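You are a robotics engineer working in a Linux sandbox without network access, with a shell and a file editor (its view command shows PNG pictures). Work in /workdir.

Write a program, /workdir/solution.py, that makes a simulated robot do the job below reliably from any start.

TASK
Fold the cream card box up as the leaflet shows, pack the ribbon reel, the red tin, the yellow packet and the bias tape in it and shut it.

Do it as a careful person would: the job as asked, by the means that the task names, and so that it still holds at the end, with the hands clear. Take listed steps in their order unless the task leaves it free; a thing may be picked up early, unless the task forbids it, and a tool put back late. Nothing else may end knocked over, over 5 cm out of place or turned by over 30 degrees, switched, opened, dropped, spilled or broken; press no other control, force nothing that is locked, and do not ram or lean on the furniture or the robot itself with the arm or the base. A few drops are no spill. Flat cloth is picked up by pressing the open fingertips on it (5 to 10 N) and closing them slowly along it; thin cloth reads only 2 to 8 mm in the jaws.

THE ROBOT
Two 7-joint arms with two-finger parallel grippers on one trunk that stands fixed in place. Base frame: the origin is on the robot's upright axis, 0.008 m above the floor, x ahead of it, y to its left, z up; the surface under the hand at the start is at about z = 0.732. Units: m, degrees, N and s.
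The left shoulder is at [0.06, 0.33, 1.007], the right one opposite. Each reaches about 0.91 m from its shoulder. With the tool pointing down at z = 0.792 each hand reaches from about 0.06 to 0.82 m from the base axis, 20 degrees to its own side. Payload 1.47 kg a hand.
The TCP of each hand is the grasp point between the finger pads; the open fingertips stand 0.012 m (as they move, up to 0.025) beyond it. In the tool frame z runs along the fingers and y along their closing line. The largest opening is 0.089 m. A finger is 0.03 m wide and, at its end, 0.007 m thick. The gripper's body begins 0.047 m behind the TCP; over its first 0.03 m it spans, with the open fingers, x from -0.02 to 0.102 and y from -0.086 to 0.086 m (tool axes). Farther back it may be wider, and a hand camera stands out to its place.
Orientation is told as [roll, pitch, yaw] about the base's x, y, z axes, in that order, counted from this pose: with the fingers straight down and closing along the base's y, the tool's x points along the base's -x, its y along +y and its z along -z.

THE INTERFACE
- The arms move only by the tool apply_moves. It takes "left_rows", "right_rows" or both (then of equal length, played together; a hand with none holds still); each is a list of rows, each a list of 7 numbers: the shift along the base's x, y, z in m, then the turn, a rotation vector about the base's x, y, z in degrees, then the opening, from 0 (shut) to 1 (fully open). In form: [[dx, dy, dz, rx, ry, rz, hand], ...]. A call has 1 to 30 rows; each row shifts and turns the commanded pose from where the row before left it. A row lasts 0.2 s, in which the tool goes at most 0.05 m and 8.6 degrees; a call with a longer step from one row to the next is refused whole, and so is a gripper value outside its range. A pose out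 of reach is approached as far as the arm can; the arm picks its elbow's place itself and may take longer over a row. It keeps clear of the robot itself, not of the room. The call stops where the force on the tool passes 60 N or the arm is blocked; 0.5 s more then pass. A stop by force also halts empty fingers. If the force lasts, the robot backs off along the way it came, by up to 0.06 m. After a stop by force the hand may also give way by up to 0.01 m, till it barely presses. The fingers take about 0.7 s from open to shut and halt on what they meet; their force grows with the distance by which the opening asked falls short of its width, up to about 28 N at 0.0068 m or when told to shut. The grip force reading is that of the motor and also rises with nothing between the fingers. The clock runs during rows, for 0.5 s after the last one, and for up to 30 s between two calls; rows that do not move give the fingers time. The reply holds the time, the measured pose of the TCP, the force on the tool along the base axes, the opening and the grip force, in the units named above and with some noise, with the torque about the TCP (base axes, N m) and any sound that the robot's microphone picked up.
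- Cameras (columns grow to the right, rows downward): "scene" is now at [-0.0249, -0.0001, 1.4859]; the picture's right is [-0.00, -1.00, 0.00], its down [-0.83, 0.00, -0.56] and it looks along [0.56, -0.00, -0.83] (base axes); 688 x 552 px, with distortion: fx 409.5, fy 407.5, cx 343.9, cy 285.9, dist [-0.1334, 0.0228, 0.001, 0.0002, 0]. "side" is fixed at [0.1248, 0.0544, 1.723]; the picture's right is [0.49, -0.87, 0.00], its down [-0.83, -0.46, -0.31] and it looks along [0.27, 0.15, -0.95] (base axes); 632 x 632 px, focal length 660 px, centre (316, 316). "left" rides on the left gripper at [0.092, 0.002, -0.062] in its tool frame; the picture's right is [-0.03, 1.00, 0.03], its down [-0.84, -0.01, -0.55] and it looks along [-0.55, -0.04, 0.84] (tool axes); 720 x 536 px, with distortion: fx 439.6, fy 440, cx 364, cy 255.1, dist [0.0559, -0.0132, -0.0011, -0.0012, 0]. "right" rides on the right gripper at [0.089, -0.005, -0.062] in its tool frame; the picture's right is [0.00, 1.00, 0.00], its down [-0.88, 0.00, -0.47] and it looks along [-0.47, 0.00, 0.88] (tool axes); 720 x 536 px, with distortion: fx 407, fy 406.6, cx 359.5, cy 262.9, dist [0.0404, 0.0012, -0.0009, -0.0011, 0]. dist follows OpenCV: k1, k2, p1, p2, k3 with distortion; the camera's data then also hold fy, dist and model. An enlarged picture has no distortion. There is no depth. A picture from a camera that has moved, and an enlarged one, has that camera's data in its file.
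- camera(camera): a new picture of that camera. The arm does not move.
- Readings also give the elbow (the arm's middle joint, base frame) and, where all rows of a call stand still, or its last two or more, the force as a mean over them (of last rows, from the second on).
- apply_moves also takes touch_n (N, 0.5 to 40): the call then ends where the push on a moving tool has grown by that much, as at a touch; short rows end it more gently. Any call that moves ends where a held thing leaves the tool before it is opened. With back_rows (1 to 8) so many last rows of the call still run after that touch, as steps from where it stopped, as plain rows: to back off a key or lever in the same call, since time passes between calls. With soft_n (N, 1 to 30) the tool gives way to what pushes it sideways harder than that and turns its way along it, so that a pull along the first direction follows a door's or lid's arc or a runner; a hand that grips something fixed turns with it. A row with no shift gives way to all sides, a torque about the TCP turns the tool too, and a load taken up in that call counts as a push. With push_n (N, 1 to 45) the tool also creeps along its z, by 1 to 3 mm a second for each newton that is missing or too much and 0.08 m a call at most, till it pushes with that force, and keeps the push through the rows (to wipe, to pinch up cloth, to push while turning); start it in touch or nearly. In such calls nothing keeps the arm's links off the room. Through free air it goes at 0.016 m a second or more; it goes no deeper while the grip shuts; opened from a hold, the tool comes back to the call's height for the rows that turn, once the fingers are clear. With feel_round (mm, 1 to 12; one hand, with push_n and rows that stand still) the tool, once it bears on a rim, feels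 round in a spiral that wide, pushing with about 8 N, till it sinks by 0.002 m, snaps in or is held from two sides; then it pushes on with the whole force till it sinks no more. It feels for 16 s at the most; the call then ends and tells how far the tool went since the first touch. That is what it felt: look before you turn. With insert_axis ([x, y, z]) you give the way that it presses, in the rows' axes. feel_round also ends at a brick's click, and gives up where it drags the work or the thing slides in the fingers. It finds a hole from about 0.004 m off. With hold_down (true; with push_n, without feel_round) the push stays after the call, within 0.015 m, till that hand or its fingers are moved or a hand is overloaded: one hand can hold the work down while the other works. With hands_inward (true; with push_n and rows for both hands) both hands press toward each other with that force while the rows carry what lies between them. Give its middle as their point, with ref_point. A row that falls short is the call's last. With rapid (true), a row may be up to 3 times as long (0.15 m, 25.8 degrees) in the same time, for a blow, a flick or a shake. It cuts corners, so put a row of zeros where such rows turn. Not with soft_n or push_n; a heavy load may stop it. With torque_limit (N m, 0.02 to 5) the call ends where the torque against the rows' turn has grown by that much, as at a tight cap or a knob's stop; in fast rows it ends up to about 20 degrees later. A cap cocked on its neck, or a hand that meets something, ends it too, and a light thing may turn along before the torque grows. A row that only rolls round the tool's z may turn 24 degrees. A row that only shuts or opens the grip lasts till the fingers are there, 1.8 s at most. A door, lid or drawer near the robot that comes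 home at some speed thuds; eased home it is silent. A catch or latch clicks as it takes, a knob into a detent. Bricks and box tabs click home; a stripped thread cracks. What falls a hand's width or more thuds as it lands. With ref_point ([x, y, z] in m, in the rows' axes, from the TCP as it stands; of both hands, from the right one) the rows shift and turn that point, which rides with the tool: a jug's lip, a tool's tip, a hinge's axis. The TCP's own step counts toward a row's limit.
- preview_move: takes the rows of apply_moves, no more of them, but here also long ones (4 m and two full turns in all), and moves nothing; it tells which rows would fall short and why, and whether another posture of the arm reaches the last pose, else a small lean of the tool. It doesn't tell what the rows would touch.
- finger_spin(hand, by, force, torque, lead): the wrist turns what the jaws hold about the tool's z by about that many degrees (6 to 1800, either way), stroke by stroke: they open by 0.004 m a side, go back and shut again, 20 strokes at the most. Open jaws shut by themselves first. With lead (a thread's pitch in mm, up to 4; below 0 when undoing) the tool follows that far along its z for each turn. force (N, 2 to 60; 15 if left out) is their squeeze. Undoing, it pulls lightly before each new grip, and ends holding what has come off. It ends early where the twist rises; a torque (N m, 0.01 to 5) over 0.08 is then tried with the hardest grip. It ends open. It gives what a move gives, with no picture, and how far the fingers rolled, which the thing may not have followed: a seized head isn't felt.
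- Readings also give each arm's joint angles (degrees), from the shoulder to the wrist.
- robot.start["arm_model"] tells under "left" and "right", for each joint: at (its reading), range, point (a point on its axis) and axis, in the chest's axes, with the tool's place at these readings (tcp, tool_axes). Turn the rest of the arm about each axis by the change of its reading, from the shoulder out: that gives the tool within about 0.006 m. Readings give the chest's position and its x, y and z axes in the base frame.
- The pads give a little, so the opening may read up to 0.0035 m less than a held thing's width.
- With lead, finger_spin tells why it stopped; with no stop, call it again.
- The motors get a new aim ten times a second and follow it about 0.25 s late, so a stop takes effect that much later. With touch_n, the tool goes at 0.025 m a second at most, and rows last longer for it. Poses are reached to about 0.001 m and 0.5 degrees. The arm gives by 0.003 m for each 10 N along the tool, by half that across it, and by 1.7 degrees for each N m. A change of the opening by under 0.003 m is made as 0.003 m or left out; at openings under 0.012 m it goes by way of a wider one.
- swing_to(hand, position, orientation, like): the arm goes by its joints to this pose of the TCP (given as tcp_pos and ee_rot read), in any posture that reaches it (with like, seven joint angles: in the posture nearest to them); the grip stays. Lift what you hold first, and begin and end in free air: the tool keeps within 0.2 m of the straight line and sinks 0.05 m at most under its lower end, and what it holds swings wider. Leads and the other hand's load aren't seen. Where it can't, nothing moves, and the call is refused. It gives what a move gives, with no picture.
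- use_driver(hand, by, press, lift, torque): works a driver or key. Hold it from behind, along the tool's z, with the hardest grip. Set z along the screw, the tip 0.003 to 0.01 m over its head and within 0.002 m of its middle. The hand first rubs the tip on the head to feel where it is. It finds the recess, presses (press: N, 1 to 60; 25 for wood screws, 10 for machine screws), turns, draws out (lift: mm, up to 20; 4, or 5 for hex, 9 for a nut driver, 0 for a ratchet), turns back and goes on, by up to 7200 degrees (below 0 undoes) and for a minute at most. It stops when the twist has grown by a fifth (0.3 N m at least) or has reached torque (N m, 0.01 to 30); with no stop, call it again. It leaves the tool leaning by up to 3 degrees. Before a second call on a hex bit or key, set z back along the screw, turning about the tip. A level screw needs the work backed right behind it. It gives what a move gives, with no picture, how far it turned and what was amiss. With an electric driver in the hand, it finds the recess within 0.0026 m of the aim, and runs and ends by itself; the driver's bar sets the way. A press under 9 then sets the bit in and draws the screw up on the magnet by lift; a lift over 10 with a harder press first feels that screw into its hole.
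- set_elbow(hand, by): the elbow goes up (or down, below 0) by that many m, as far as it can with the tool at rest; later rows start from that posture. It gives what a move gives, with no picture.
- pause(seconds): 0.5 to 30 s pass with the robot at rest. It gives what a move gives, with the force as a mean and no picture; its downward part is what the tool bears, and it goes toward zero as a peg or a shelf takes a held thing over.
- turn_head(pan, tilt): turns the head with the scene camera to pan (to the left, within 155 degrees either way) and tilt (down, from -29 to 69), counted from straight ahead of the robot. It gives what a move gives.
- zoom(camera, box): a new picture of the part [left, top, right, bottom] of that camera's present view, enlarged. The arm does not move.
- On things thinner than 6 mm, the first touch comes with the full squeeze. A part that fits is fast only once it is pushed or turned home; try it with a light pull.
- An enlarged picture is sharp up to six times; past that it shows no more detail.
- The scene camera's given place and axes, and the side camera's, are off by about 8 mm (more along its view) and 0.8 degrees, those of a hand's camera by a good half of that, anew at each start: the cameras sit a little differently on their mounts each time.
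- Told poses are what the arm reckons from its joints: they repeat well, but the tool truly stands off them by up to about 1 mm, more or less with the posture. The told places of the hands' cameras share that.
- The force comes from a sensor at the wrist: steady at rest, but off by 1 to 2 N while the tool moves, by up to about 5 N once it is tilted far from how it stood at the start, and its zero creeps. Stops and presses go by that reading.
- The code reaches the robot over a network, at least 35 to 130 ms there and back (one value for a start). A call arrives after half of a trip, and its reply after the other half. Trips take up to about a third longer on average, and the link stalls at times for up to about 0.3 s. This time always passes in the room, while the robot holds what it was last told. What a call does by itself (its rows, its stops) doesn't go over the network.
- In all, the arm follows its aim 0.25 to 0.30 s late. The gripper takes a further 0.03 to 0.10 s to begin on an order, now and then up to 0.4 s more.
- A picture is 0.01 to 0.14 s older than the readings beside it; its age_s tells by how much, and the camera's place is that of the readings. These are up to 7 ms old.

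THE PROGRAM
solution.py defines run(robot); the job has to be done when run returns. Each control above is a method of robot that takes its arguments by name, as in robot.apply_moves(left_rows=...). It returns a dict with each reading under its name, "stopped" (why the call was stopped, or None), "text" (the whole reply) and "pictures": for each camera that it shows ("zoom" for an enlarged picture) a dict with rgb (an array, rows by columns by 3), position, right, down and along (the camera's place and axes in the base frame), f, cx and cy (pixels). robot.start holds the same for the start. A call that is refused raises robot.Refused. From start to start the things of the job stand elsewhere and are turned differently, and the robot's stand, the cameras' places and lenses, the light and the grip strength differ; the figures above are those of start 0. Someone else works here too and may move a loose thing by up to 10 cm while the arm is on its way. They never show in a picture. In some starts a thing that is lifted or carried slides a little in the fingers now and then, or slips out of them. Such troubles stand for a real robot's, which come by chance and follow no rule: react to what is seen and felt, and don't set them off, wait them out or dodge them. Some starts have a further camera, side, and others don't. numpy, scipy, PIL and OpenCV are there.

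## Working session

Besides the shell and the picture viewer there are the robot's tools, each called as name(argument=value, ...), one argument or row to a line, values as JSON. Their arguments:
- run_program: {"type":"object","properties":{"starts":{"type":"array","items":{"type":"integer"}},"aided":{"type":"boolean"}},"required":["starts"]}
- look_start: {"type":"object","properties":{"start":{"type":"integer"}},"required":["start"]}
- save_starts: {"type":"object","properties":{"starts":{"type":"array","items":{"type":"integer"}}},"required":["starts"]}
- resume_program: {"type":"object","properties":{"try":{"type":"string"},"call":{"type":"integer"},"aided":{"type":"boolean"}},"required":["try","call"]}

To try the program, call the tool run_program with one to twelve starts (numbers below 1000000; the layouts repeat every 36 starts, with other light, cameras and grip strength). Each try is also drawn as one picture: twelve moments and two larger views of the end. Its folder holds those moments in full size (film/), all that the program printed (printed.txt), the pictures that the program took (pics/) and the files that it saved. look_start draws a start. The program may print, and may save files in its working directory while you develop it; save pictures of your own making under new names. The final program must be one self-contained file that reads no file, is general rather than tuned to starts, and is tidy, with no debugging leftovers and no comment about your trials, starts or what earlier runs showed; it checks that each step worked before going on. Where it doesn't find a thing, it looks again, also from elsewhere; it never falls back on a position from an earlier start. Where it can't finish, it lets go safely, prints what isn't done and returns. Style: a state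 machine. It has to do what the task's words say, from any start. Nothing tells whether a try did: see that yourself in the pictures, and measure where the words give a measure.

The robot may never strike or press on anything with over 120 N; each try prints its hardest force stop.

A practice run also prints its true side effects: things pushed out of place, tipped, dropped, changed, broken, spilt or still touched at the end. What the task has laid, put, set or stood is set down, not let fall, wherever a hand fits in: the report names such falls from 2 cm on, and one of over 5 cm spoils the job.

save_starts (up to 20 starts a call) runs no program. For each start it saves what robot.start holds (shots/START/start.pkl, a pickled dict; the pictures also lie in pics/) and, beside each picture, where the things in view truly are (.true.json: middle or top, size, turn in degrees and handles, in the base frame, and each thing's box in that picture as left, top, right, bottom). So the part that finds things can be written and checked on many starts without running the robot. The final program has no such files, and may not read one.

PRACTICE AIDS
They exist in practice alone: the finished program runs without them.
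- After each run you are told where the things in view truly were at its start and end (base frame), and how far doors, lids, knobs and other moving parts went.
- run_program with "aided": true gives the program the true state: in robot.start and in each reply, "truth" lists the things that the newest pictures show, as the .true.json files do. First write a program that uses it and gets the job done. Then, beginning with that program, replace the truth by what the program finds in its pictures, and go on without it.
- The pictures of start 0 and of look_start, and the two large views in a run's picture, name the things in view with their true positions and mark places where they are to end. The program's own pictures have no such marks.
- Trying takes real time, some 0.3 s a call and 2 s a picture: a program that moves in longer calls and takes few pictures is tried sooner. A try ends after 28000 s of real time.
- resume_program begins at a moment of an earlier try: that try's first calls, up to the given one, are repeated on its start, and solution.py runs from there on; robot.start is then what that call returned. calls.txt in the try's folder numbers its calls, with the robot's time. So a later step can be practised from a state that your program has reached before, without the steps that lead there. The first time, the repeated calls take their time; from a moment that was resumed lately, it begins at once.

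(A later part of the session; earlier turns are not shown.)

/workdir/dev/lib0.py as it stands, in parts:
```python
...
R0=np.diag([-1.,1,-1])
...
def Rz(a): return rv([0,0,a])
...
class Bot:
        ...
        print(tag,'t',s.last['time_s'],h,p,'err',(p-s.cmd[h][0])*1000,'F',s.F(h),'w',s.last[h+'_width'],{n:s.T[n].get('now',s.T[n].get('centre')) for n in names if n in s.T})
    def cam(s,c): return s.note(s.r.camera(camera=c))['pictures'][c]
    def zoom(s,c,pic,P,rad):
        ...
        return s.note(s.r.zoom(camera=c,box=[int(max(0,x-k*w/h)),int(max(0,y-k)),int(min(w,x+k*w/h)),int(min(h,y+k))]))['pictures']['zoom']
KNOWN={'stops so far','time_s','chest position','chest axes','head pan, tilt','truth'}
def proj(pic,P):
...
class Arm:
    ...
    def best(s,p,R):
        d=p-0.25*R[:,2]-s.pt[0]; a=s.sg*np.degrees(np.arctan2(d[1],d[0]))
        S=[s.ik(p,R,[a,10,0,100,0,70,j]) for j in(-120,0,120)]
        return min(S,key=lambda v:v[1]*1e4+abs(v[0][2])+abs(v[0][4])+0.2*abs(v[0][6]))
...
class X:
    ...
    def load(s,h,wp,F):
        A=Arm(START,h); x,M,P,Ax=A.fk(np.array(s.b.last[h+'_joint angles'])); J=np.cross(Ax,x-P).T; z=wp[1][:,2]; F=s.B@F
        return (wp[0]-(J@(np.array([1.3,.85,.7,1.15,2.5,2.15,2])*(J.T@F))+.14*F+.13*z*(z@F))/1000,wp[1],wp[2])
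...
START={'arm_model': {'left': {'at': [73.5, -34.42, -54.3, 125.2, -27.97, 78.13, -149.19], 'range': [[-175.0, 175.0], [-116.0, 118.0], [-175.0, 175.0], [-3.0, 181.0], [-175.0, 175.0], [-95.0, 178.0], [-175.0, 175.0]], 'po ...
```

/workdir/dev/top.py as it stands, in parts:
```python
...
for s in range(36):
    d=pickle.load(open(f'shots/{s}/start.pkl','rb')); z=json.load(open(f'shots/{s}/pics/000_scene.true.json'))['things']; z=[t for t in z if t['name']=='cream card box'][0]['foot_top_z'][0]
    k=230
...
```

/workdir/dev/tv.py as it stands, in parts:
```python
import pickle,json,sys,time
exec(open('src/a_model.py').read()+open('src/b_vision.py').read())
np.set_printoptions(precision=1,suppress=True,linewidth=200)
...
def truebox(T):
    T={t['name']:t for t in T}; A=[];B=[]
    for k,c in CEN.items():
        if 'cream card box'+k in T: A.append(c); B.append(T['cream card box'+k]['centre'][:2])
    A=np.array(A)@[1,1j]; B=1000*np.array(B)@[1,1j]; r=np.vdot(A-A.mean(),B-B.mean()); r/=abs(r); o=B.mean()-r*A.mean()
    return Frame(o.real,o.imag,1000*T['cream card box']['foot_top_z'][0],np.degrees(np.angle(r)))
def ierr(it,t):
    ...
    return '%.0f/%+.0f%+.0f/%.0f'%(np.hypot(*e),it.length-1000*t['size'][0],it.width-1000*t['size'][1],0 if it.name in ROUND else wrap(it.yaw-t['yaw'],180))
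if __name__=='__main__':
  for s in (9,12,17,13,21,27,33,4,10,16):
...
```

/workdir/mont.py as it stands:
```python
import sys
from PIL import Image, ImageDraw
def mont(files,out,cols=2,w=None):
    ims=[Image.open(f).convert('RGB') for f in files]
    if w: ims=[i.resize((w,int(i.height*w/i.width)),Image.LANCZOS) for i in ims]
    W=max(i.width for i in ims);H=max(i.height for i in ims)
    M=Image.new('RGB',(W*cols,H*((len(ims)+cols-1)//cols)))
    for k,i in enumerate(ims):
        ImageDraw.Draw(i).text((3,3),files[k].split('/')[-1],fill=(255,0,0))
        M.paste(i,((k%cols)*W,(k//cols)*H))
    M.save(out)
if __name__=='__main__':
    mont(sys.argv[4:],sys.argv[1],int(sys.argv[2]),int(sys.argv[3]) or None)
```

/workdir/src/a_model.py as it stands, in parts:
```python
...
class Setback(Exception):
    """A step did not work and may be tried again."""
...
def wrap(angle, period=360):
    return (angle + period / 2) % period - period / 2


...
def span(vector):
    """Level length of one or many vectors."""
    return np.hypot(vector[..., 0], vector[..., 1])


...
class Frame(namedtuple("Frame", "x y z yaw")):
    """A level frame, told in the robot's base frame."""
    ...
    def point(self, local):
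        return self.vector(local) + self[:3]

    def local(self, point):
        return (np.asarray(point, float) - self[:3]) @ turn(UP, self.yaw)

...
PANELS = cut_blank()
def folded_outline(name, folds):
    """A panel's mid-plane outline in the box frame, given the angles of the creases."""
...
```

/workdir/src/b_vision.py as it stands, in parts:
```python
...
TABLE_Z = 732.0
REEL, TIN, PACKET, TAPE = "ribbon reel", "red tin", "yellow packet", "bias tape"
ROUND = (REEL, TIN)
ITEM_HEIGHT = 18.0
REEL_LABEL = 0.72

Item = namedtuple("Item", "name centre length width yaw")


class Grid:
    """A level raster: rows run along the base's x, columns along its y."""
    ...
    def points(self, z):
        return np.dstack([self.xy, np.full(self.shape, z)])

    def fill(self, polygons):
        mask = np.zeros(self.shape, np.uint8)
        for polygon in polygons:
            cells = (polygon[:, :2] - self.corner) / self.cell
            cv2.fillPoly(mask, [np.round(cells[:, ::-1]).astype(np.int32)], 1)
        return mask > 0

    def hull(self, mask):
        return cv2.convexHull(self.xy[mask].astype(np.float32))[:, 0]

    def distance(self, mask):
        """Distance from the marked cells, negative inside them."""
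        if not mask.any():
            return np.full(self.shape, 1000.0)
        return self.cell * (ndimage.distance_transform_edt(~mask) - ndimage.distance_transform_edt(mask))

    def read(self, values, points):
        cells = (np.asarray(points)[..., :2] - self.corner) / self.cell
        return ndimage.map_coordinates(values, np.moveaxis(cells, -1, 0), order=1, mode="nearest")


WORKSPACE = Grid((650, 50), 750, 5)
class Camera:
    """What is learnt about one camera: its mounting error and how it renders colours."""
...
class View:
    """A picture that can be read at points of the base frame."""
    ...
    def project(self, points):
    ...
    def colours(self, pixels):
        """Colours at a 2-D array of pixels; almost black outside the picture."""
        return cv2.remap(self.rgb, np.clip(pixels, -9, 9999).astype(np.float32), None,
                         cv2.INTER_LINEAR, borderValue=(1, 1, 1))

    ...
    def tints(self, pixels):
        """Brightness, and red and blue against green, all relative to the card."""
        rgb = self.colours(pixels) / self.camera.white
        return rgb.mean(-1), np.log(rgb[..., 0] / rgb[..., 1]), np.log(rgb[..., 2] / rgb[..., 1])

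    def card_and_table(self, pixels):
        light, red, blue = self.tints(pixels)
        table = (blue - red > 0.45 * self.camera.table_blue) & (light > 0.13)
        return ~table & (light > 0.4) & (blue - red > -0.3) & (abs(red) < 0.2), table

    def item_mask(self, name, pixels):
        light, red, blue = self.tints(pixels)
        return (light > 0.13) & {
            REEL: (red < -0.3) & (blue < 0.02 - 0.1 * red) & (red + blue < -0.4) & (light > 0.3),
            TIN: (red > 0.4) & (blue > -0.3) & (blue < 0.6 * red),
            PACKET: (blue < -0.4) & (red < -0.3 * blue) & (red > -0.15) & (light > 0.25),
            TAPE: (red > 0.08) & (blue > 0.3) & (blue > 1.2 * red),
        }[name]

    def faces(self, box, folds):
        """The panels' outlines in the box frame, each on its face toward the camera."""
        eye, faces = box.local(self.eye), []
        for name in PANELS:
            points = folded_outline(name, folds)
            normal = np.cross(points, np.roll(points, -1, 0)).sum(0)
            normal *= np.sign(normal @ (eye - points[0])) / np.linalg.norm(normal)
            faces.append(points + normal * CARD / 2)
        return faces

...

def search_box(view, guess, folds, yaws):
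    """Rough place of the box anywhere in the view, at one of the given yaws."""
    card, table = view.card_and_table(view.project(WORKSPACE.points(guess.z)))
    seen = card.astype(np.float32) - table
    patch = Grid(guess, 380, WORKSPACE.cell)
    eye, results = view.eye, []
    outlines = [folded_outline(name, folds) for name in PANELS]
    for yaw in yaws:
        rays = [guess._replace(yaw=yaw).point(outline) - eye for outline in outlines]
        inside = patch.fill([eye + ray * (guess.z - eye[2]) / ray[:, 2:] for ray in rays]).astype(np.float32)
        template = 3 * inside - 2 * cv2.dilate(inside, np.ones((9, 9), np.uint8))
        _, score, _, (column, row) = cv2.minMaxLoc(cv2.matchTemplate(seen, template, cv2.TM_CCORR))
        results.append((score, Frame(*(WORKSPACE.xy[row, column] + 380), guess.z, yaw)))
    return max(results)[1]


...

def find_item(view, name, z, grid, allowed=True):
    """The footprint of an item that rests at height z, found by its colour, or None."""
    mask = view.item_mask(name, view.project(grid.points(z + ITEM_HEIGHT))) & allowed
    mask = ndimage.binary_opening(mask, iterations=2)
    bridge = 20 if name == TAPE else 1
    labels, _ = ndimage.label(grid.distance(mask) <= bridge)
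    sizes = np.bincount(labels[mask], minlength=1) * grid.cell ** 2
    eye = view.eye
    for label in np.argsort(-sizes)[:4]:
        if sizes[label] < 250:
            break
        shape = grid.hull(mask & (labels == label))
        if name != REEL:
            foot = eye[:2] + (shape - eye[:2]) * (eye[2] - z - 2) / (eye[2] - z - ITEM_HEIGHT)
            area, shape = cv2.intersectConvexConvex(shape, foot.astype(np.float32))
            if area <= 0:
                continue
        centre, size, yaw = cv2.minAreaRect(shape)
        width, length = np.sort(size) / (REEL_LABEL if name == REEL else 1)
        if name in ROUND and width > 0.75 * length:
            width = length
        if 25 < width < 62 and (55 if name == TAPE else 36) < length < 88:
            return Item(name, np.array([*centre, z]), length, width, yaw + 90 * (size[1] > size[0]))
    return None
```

View /workdir/start0/pics/000_scene.png

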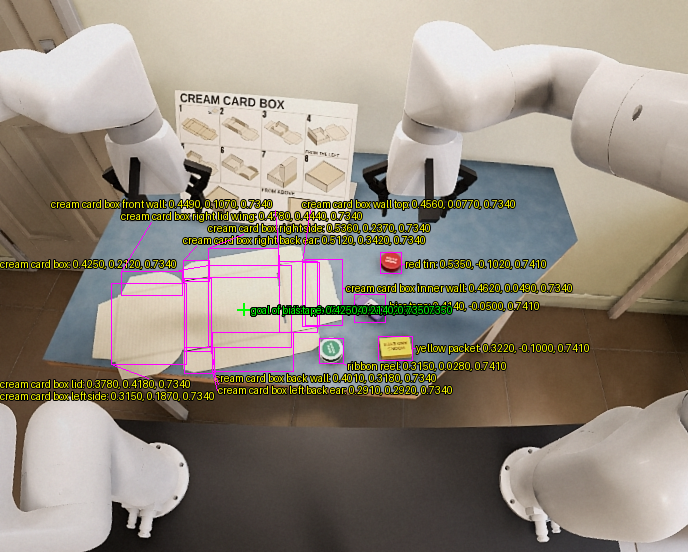

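```bash
cd /workdir && cat > dev/tint.py <<'E'
exec(open('dev/tv.py').read().split("if __name__")[0])
import glob
rows=[]
tiles=[]
for s in (9,12,17,13,21,27,33,4,10,16):
    D=pickle.load(open(f'runs/054_start{s}/D.pkl','rb')); tb=truebox(D['truth'])
    S,R=Camera(1),Camera(.6); sc=View(S,D['scene']); View(R,D['r1'])
    line=[];tl=[]
    for n in(REEL,TIN,PACKET,TAPE):
        t=D[n+'t']; g=Grid(1000*np.array(t['centre']),50,1)
        for v in (sc,View(R,D[n])):
            px=v.project(g.points(tb.z+18)); im=np.clip(v.colours(px)-10,0,255).astype(np.uint8); m=v.item_mask(n,px)
            im2=im.copy(); im2[m^ndimage.binary_erosion(m)]=(0,0,0)
            tl.append(im2)
    tiles.append(np.hstack(tl))
cv2.imwrite('m.png',cv2.resize(np.vstack(tiles)[...,::-1],None,fx=1.2,fy=1.2))
E
python3 dev/tint.py
```

```text
(no output)
```

View /workdir/m.png

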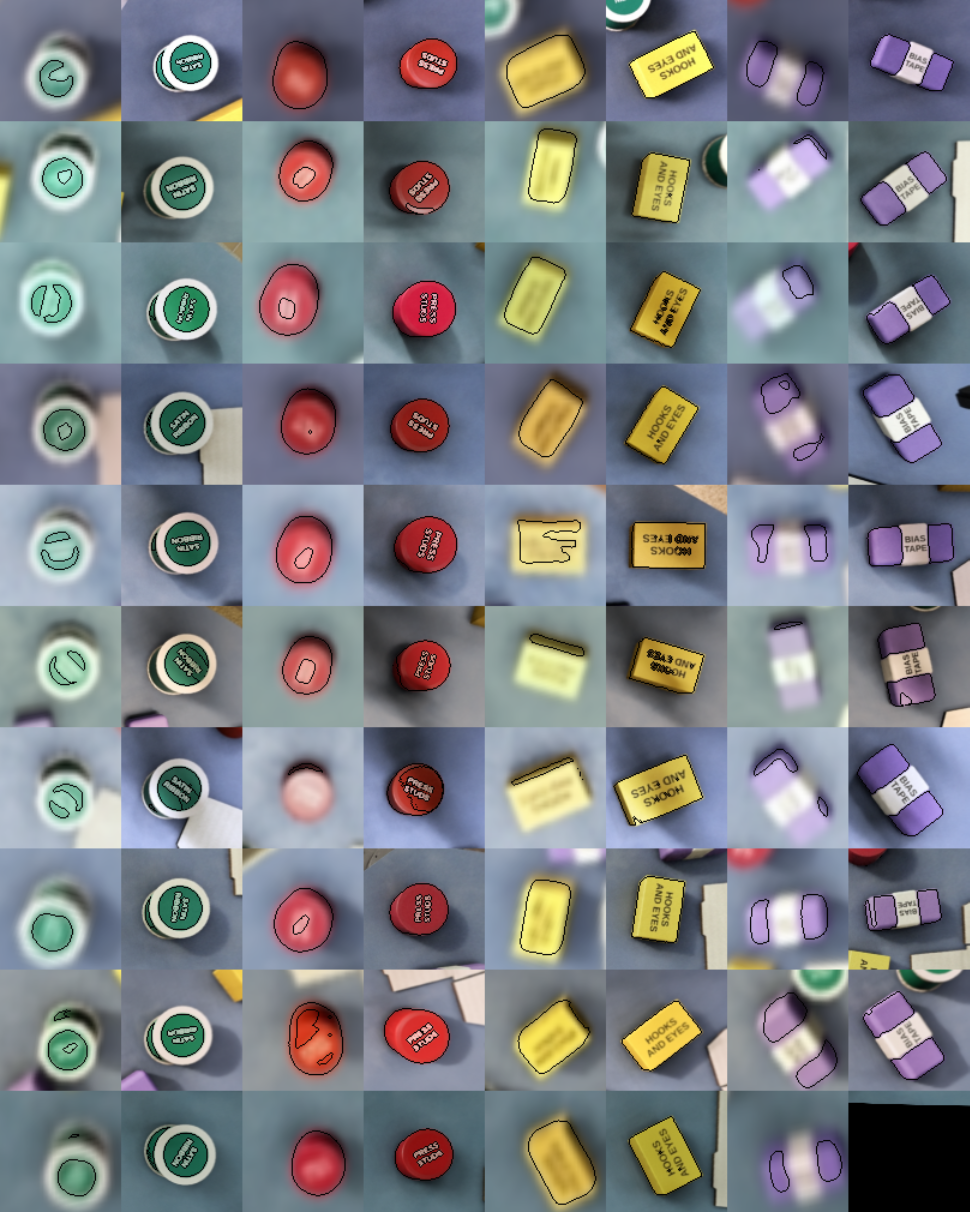

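```bash
cd /workdir && ls shots/1 shots/1/pics; python3 -c "import matplotlib" ; cat > dev/tint2.py <<'E'
exec(open('dev/tv.py').read().split("if __name")[0])
import glob
im=np.full((900,900,3),255,np.uint8)
P=lambda r,b:(int(400+r*300),int(400-b*300))
for k in np.arange(-1.5,1.6,.25):
    cv2.line(im,P(k,-2),P(k,2),(220,220,220) if k else (0,0,0)); cv2.line(im,P(-2,k),P(2,k),(220,220,220) if k else (0,0,0))
COL={REEL:(0,150,0),TIN:(0,0,255),PACKET:(0,190,220),TAPE:(200,0,160)}
names=set()
def add(v,t,n,rad):
    c=1000*np.array(t['centre']); z=1000*t['foot_top_z'][1]; F=Frame(c[0],c[1],z,t['yaw']); L,W=500*np.array(t['size'][:2])
    g=Grid(c,45,1); light,red,blue=v.tints(v.project(g.points(z)))
    if light.min()<.03: return
    sc={REEL:-red-blue,TIN:red,PACKET:-blue,TAPE:red+blue}[n]*1.0; sc[span(g.xy-c[:2])>L+8]=-9
    m=sc>np.sort(sc.ravel())[-600]
    cv2.circle(im,P(np.median(red[m]),np.median(blue[m])),rad,COL[n],-1 if rad==2 else 1)
    cv2.circle(im,P(np.median(red),np.median(blue)),rad,(120,120,120),-1 if rad==2 else 1)
for s in range(40):
    st=pickle.load(open(f'shots/{s}/start.pkl','rb')); T=json.load(open(glob.glob(f'shots/{s}/pics/*scene.true.json')[0])); T=T if isinstance(T,list) else T['things']
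    v=View(Camera(1),st['pictures']['scene'])
    for t in T:
        names.add(t['name'])
        if t['name'] in COL: add(v,t,t['name'],2)
for s in (9,12,17,13,21,27,33,4,10,16):
    D=pickle.load(open(f'runs/054_start{s}/D.pkl','rb')); R=Camera(.6); View(R,D['r1'])
    for n in COL: add(View(R,D[n]),D[n+'t'],n,5)
print([n for n in names if 'card box' not in n])
cv2.imwrite('m.png',im)
E
python3 dev/tint2.py
```

```text
shots/1:
pics
start.pkl

shots/1/pics:
000_left.json
000_left.png
000_left.true.json
000_right.json
000_right.png
000_right.true.json
000_scene.json
000_scene.png
000_scene.true.json
000_side.json
000_side.png
000_side.true.json
['red tin', 'ribbon reel', 'yellow packet', 'leaflet', 'bias tape']Traceback (most recent call last):
  File "<string>", line 1, in <module>
    import matplotlib
ModuleNotFoundError: No module named 'matplotlib'
```

View /workdir/m.png

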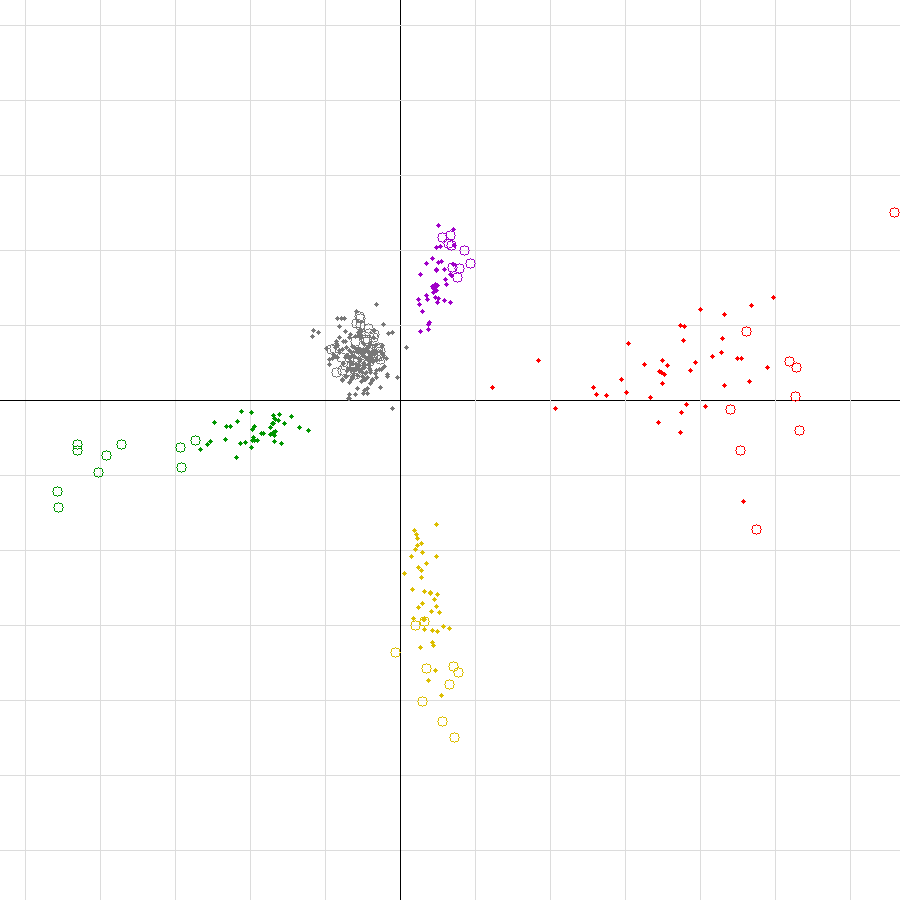

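```bash
cd /workdir && python3 - <<'E'
s=open('src/b_vision.py').read()
a=s.index('    def item_mask'); b=s.index('    def faces')
s=s[:a]+'''    def likeness(self, name, pixels):
        """How strongly an item's colour shows; card and table score about nought."""
        light, red, blue = self.tints(pixels)
        return (light > (0.25 if name == REEL else 0.13)) * np.maximum(0, {
            REEL: -red - np.maximum(blue, 0.3 * red),
            TIN: red - 0.5 * abs(blue),
            PACKET: -blue - abs(red),
            TAPE: np.minimum(2 * red + blue, 3 * (blue - red)),
        }[name])

'''+s[b:]
a=s.index('def find_item')
s=s[:a]+'''def find_item(view, name, z, grid, allowed):
    """The footprint of an item that rests at height z, found by its colour, or None."""
    score = view.likeness(name, view.project(grid.points(z + ITEM_HEIGHT))) * allowed
    smooth = ndimage.gaussian_filter(score, 5 / grid.cell)
    peak = np.unravel_index(smooth.argmax(), smooth.shape)
    mask = ndimage.binary_opening(score > np.clip(0.4 * smooth[peak], 0.15, 0.35))
    labels, _ = ndimage.label(grid.distance(mask) <= (20 if name == TAPE else 6))
    mask &= labels == labels[peak]
    if smooth[peak] < 0.16 or mask.sum() * grid.cell ** 2 < 150:
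        return None
    shape, eye = grid.hull(mask), view.eye
    if name != REEL:
        foot = eye[:2] + (shape - eye[:2]) * (eye[2] - z - 2) / (eye[2] - z - ITEM_HEIGHT)
        area, shape = cv2.intersectConvexConvex(shape, foot.astype(np.float32))
        if area <= 0:
            return None
    centre, size, yaw = cv2.minAreaRect(shape)
    width, length = np.sort(size) / (REEL_LABEL if name == REEL else 1)
    if name in ROUND and width > 0.75 * length:
        width = length
    return Item(name, np.array([*centre, z]), length, width, yaw + 90 * (size[1] > size[0]))


def map_table(view, box):
    """For each cell of the workspace, how far it lies inside the free part of the table top."""
    pixels = view.project(WORKSPACE.points(box.z))
    card, table = view.card_and_table(pixels)
    light, red, blue = view.tints(pixels)
    from_blank = WORKSPACE.distance(WORKSPACE.fill([box.point(folded_outline(name, {})) for name in PANELS]))
    beside = table & (from_blank > 10) & (from_blank < 40)
    if not beside.any():
        raise Setback("no table shows round the blank")
    table &= np.hypot(red - np.median(red[beside]), blue - np.median(blue[beside])) < 0.13
    table &= light < 1.5 * np.median(light[beside])
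    labels, _ = ndimage.label(ndimage.binary_opening(table | (from_blank < 10), iterations=2))
    top = WORKSPACE.fill([WORKSPACE.hull((labels == labels.flat[from_blank.argmin()]) & table)])
    leaflet = ndimage.binary_closing(card & (from_blank > 12), iterations=2)
    leaflet = ndimage.binary_propagation(ndimage.binary_erosion(leaflet, iterations=9),
                                         mask=ndimage.binary_opening(leaflet, iterations=2))
    return WORKSPACE.distance(~top | leaflet)
'''
s=s.replace('''Item = namedtuple("Item", "name centre length width yaw")
''','''
class Item(namedtuple("Item", "name centre length width yaw")):
    @property
    def whole(self):
        """Whether the size seen is that of the whole item."""
        return 25 < self.width < 62 and (55 if self.name == TAPE else 36) < self.length < 88
''')
s=s.replace('''def search_box(view, guess, folds, yaws):
    """Rough place of the box anywhere in the view, at one of the given yaws."""
    card, table = view.card_and_table(view.project(WORKSPACE.points(guess.z)))
    seen = card.astype(np.float32) - table
    patch = Grid(guess, 380, WORKSPACE.cell)
''','''def search_box(view, guess, folds, distance, angle):
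    """Rough place of the box, within a distance and an angle of the guess."""
    field, patch = Grid(guess, 380 + distance, 5), Grid(guess, 380, 5)
    card, table = view.card_and_table(view.project(field.points(guess.z)))
    seen = card.astype(np.float32) - table
''').replace("for yaw in yaws:","for yaw in guess.yaw + np.arange(-angle, angle + 1, 3):").replace("WORKSPACE.xy[row, column] + 380","field.xy[row, column] + 380")
open('src/b_vision.py','w').write(s)
E
cat > dev/tmap.py <<'E'
exec(open('dev/tv.py').read().split("if __name")[0])
import glob
def cases():
    for s in range(36):
        st=pickle.load(open(f'shots/{s}/start.pkl','rb')); T=json.load(open(glob.glob(f'shots/{s}/pics/*scene.true.json')[0])); T=T if isinstance(T,list) else T['things']
        if s in (9,12,17,13,21,27,33,4,10,16):
            D=pickle.load(open(f'runs/054_start{s}/D.pkl','rb')); yield s,D['scene'],D['truth'],st
        else: yield s,st['pictures']['scene'],T,st
if __name__=='__main__':
  tiles=[]
  for s,pic,T,st in cases():
    tb=truebox(T); v=View(Camera(1),pic); box=search_box(v,Frame(520,100,TABLE_Z,0),{},350,180); room=map_table(v,box)
    g=Grid((550,0),500,2); allowed=WORKSPACE.read(room,g.xy)>-5; o=[]
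    for n in(REEL,TIN,PACKET,TAPE):
        t=[t for t in T if t['name']==n]; it=find_item(v,n,box.z,g,allowed)
        o.append(('hid' if it is None else 'GHOST') if not t else 'NONE' if it is None else '%.0f'%span(it.centre-1000*np.array(t[0]['centre'])))
    print(s,st['head pan, tilt'],(np.array(box)-tb).round(),*o)
    im=np.clip(v.colours(v.project(WORKSPACE.points(box.z)))-10,0,255).astype(np.uint8); im[abs(room)<6]=(255,0,0)
    im=np.ascontiguousarray(im[40:230,20:280][::-1,::-1]); cv2.putText(im,str(s),(2,14),0,.5,(0,255,0)); tiles.append(im)
  cv2.imwrite('m.png',np.vstack([np.hstack(tiles[i:i+6]) for i in range(0,36,6)])[...,::-1])
E
python3 dev/tmap.py
```

```text
0 [-0.1, 55.8] [20.  3.  0. -1.] 11 15 10 12
1 [0.3, 59.1] [ 3. 10. -2.  1.] 8 5 4 4
2 [3.1, 54.8] [ 3. 15. -8. -0.] 5 11 10 6
3 [8.8, 62.4] [11. -9.  1. -1.] 16 20 17 14
4 [-17.1, 54.3] [18. -1.  1. -2.] 20 13 13 12
5 [0.0, 57.3] [ 11.   2. -15.   0.] 10 10 16 11
6 [3.8, 60.8] [ 6.  7. -7.  1.] 8 8 8 8
7 [-7.8, 57.3] [ 14.   3. -13.   0.] 12 15 11 12
8 [6.9, 62.1] [-6.  1. -7.  1.] 8 6 10 8
9 [11.3, 57.0] [27.  4. -5.  0.] 20 24 19 25
10 [-2.0, 54.4] [ 20.  10. -13.  -0.] 18 31 20 26
11 [0.6, 54.5] [ 15.   4. -18.  -3.] 10 12 17 12
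12 [-5.5, 57.1] [-6.  5.  1.  1.] 4 5 8 7
13 [1.9, 49.0] [ 27.  11. -17.  -0.] 11 17 19 23
14 [-7.3, 58.7] [  1.  -0. -12.   1.] 6 7 6 5
15 [-0.1, 55.7] [-12. -18.   2.  -1.] 11 13 14 12
16 [11.0, 50.8] [ 35.  19. -10.   1.] 35 25 28 36
17 [0.2, 57.6] [ 6. -6.  0. -1.] 7 14 11 11
18 [1.9, 54.7] [10.  4. -9.  1.] 12 12 10 11
19 [9.1, 57.2] [ 6.  9. -9.  0.] 14 12 12 13
20 [-5.4, 55.7] [  5. -17. -11.   1.] 27 19 22 24
21 [8.5, 55.2] [14.  9. -5. -2.] 7 15 7 9
22 [5.8, 59.8] [-10.  11.  -1.   1.] 14 17 15 17
23 [5.7, 58.3] [  5.   5. -17.   1.] 6 6 6 8
24 [-0.5, 50.9] [ -4.   0. -12.   1.] 13 12 10 10
25 [-7.6, 48.8] [ 3. 25.  2.  1.] 18 21 18 18
26 [-4.9, 42.0] [10. 10. -7. -2.] 5 11 6 7
27 [10.4, 57.9] [ 24.  11. -14.   1.] 9 17 11 9
28 [7.2, 55.4] [18. 11. -5. -1.] 13 16 20 16
29 [11.8, 58.8] [ -9.  11. -13.  -1.] 17 17 16 20
30 [7.6, 52.1] [-5. 17. -4. -1.] 18 16 16 19
31 [0.6, 58.7] [ 1. 16. -6.  1.] 13 17 16 15
32 [4.3, 52.1] [-1.  3. -7.  0.] 5 5 4 5
33 [0.0, 53.1] [12.  7.  0. -0.] 12 9 7 11
34 [3.3, 61.0] [17. -1.  1.  2.] 13 19 21 17
35 [5.6, 52.8] [  5.  -3. -16.  -0.] 7 8 10 4
```

View /workdir/m.png

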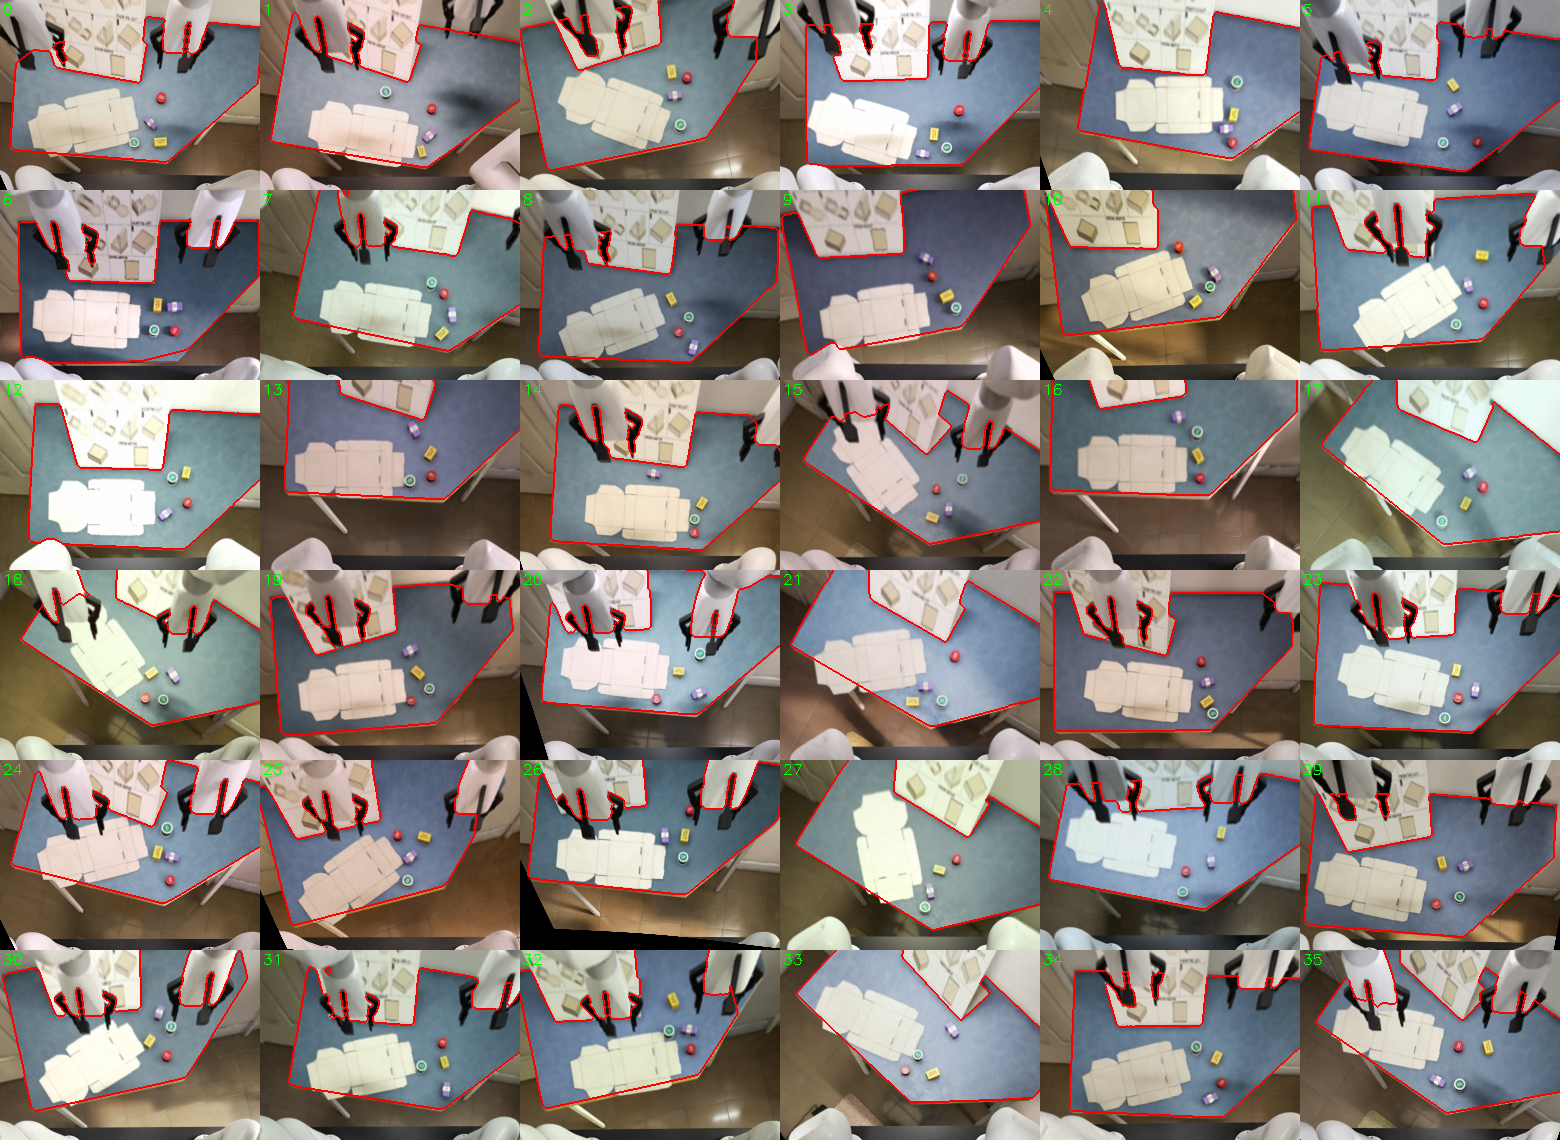

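```bash
cd /workdir
grep -h TEXT runs/*/log.txt runs/*/printed.txt | sed -E 's/[0-9.]+/N/g' | sort | uniq -c | sort -rn | head -20; tail -32 runs/034_start58/log.txt | cut -c1-220; head -5 runs/053_start*/calls.txt | cut -c1-200 | head -8; python3 - <<'E'
exec(open('dev/lib0.py').read())
print(Arm(START,'left').best(np.array([.28,.47,1.02]),Rz(270)@R0),Arm(START,'right').best(np.array([.28,-.47,1.02]),Rz(90)@R0))
st=pickle.load(open('shots/3/start.pkl','rb')); print(list(st))
for s in range(0,36,3):
    st=pickle.load(open(f'shots/{s}/start.pkl','rb')); print(st['left_tcp_pos'],st['right_tcp_pos'],st['left_ee_rot'],st['chest position'])
E
```

```text
     20   TEXT stopped in row N (left hand): the force on the tool passed its limit at N N (the readings are from after the stop); the commanded pose is now the mea
     16   TEXT stopped in row N (right hand): the held thing left the tool; the commanded pose is now the measured one
      8   TEXT left hand out of reach, approached as far as the arm can: row N (row N: the arm would meet the other arm; short by N m and N degrees)
      7   TEXT stops so far: N, the hardest at N N
      5   TEXT stopped in row N (left hand): the held thing left the tool; the commanded pose is now the measured one
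      4   TEXT stopped in row N (right hand): the force on the tool changed by as much as was asked; the commanded pose now lies on the row's line, as far along as 
      4   TEXT stopped in row N (right hand): the arm was blocked; the commanded pose is now the measured one
      4   TEXT stopped in row N (left hand): the force on the tool changed by as much as was asked; the commanded pose now lies on the row's line, as far along as t
      3   TEXT stopped in row N (left hand): the force on the tool passed its limit at N N (the readings are from after the stop); the commanded pose is now the me
      2   TEXT stopped in row N (right hand): the force on the tool passed its limit at N N (the readings are from after the stop); the commanded pose is now the me
      2   TEXT right hand out of reach, approached as far as the arm can: row N (row N: the arm would meet the other arm; short by N m and N degrees)
      2   TEXT heard: thud
      1   TEXT stopped in row N (left hand): the force on the tool changed by as much as was asked; the commanded pose now lies on the row's line, as far along as the tool got
      1   TEXT right hand out of reach, approached as far as the arm can: row N (row N: the arm is stretched; short by N m and N degrees)
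      1   TEXT left hand out of reach, approached as far as the arm can: row N (row N: joint N, N at its end (N is at the shoulder); short by N m and N degrees)
      1   TEXT heard: click, click
[]
press [ 0.1 -78.1 56.5] F[-0.5 0.4 18. ]
[]
press [ 0.2 -77.8 56.1] F[-0.2 0.6 22. ] F=90 T=83 I=96
[]
press [ -0. -77.5 56. ] F[-0.1 -0.1 26.6] T=86 I=94
[]
away [ 0.5 -77.5 131. ] F[ 0. -0.4 -0.6] F=90
later
time_s: 232.2
left_tcp_pos: [0.4327, 0.1662, 0.7627]
left_ee_rot: [1.6, -20.0, -96.8]
left_force: [0.2, -5.3, 35.1]
left_mean force: [0.19, -5.23, 35.09]
left_torque: [0.11, -0.03, 0.0]
left_width: 0.0
left_grasp_force: 22.2
left_joint angles: [-0.6, 12.2, 19.5, 144.2, 40.4, 23.9, 64.6]
left_elbow: [0.17, 0.3141, 1.283]
right_tcp_pos: [0.418, 0.0356, 0.8127]
right_ee_rot: [-1.1, -1.3, 83.2]
right_force: [-0.1, -0.1, 26.6]
right_mean force: [-0.14, -0.22, 26.77]
right_torque: [0.09, 0.0, 0.04]
right_width: 0.0
right_grasp_force: 21.4
right_joint angles: [42.2, 19.5, 3.5, 119.9, -2.0, 39.0, 143.8]
right_elbow: [0.167, -0.229, 1.2659]
right joints allow a turn about the tool's z of: [70.0, -360.0]
chest position: [-0.0008, -0.0003, 1.0069]
chest axes: [[1.0, 0.0, 0.0009], [0.0, 1.0, 0.0003], [-0.0009, -0.0003, 1.0]]
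head pan, tilt: [-7.3, 57.7]
==> runs/053_start12/calls.txt <==
1 4.0 s swing_to
2 8.7 s swing_to
3 8.8 s camera
4 11.1 s apply_moves
5 12.7 s apply_moves

==> runs/053_start22/calls.txt <==
(array([-33.3056, -44.1064,   0.5942, 144.7394,   0.4188,  79.3606,  57.0689]), np.float64(2.2802953873061667e-16)) (array([-33.2401, -44.0209,   0.5933, 144.7027,   0.4213,  79.321 ,  57.0816]), np.float64(2.403962478366801e-16))
['stopped', 'text', 'time_s', 'left_tcp_pos', 'left_ee_rot', 'left_force', 'left_torque', 'left_width', 'left_grasp_force', 'left_joint angles', 'left_elbow', 'right_tcp_pos', 'right_ee_rot', 'right_force', 'right_torque', 'right_width', 'right_grasp_force', 'right_joint angles', 'right_elbow', 'chest position', 'chest axes', 'head pan, tilt', 'pictures', 'arm_model']
[0.4448, 0.2899, 1.0155] [0.4498, -0.1078, 1.0086] [0.0, 0.0, 0.0] [-0.0001, 0.0, 1.007]
[0.4182, 0.1991, 1.0704] [0.4499, -0.1077, 0.9763] [0.0, -0.1, 0.0] [0.0001, 0.0001, 1.0069]
[0.4194, 0.1963, 1.0198] [0.4268, -0.1782, 1.0247] [0.0, 0.0, 0.0] [-0.0001, 0.0002, 1.007]
[0.4373, 0.1523, 1.0336] [0.4296, -0.172, 1.0706] [0.0, -0.1, 0.0] [0.0001, -0.0, 1.0069]
[0.3793, 0.0986, 1.0681] [0.5059, -0.2931, 1.012] [0.0, 0.0, 0.0] [0.0, 0.0, 1.007]
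[0.4327, 0.1633, 1.0694] [0.4317, -0.1657, 0.9965] [0.0, 0.0, 0.0] [0.0, 0.0, 1.007]
[0.4252, 0.183, 1.0393] [0.4418, -0.1363, 0.9925] [0.0, 0.0, 0.1] [0.0, 0.0002, 1.007]
[0.4234, 0.1873, 1.0099] [0.4372, -0.1516, 1.0645] [0.0, -0.1, 0.0] [-0.0002, -0.0001, 1.007]
[0.4299, 0.1714, 1.0307] [0.4288, -0.1736, 1.0439] [0.0, 0.0, 0.0] [-0.0, 0.0003, 1.007]
[0.4182, 0.1979, 1.0513] [0.5029, -0.2519, 1.0048] [0.0, 0.0, 0.0] [0.0001, -0.0, 1.0071]
[0.4406, 0.1418, 0.9987] [0.4324, -0.165, 1.0344] [0.0, 0.0, 0.0] [0.0003, 0.0, 1.0069]
[0.4108, 0.2122, 1.0458] [0.4414, -0.1371, 1.0221] [0.0, 0.1, -0.1] [-0.0003, 0.0, 1.007]
```

```bash
cd /workdir && cat > /tmp/lf.py <<'E'
exec(open('dev/tmap.py').read().split("if __name__==")[0])
for s,pic,T,st in cases():
    T={t['name']:t for t in T}; l=T['leaflet']
    if s in(0,14): print(l)
    F=Frame(*(1000*np.array(l['centre'])),l['yaw'])
    o=[(n,F.local(1000*np.array(T[n]['centre']))[:2].round().tolist(),round(wrap(T[n]['yaw']-l['yaw'],180))) for n in (REEL,TIN,PACKET,TAPE)]
    o=[x for x in o if np.hypot(max(0,abs(x[1][0])-500*l['size'][0]),max(0,abs(x[1][1])-500*l['size'][1]))<120]
    if o: print(s,l['size'],o)
E
python3 /tmp/lf.py; python3 mont.py m.png 3 500 shots/14/pics/000_scene.png shots/33/pics/000_scene.png shots/13/pics/000_scene.png
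```

```text
Traceback (most recent call last):
  File "/tmp/lf.py", line 3, in <module>
    T={t['name']:t for t in T}; l=T['leaflet']
                                  ~^^^^^^^^^^^
KeyError: 'leaflet'
```

View /workdir/m.png

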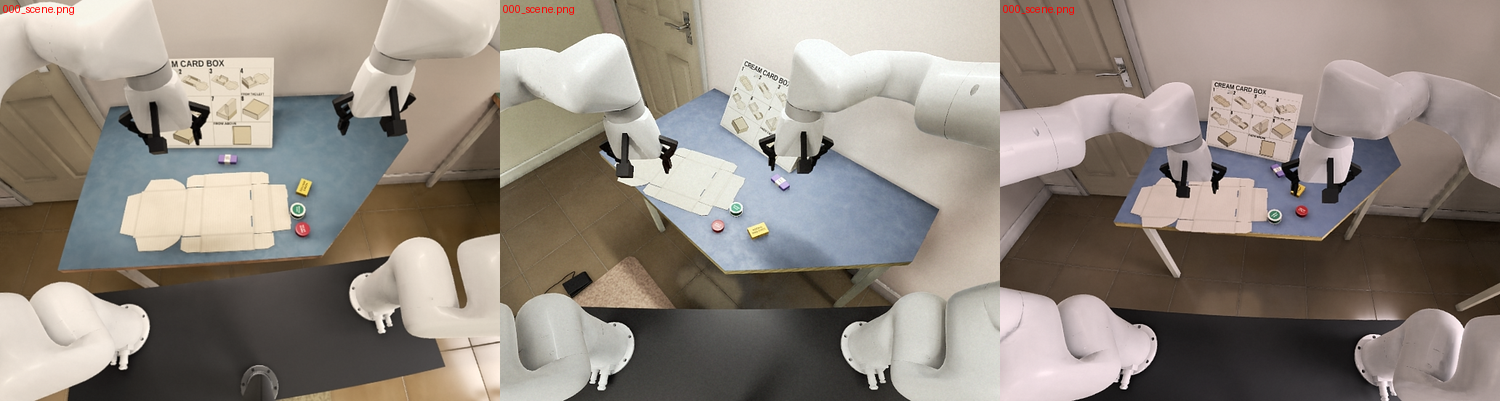

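```bash
cd /workdir && cat > /tmp/lf.py <<'E'
exec(open('dev/tmap.py').read().split("if __name__==")[0])
for s,pic,T,st in cases():
    T={t['name']:t for t in T}; l=T.get('leaflet')
    if not l: continue
    if s in(13,14): print(l)
    F=Frame(*(1000*np.array(l['centre'])),l['yaw'])
    o=[(n,F.local(1000*np.array(T[n]['centre']))[:2].round().tolist(),round(wrap(T[n]['yaw']-l['yaw'],180))) for n in (REEL,TIN,PACKET,TAPE)]
    o=[x for x in o if np.hypot(max(0,abs(x[1][0])-500*l['size'][0]),max(0,abs(x[1][1])-500*l['size'][1]))<130]
    if o: print(s,l['size'],o)
E
python3 /tmp/lf.py
```

```text
6 [0.42, 0.193, 0.265] [('yellow packet', [230.0, -208.0], 87)]
34 [0.42, 0.193, 0.265] [('ribbon reel', [179.0, -215.0], -43)]
```

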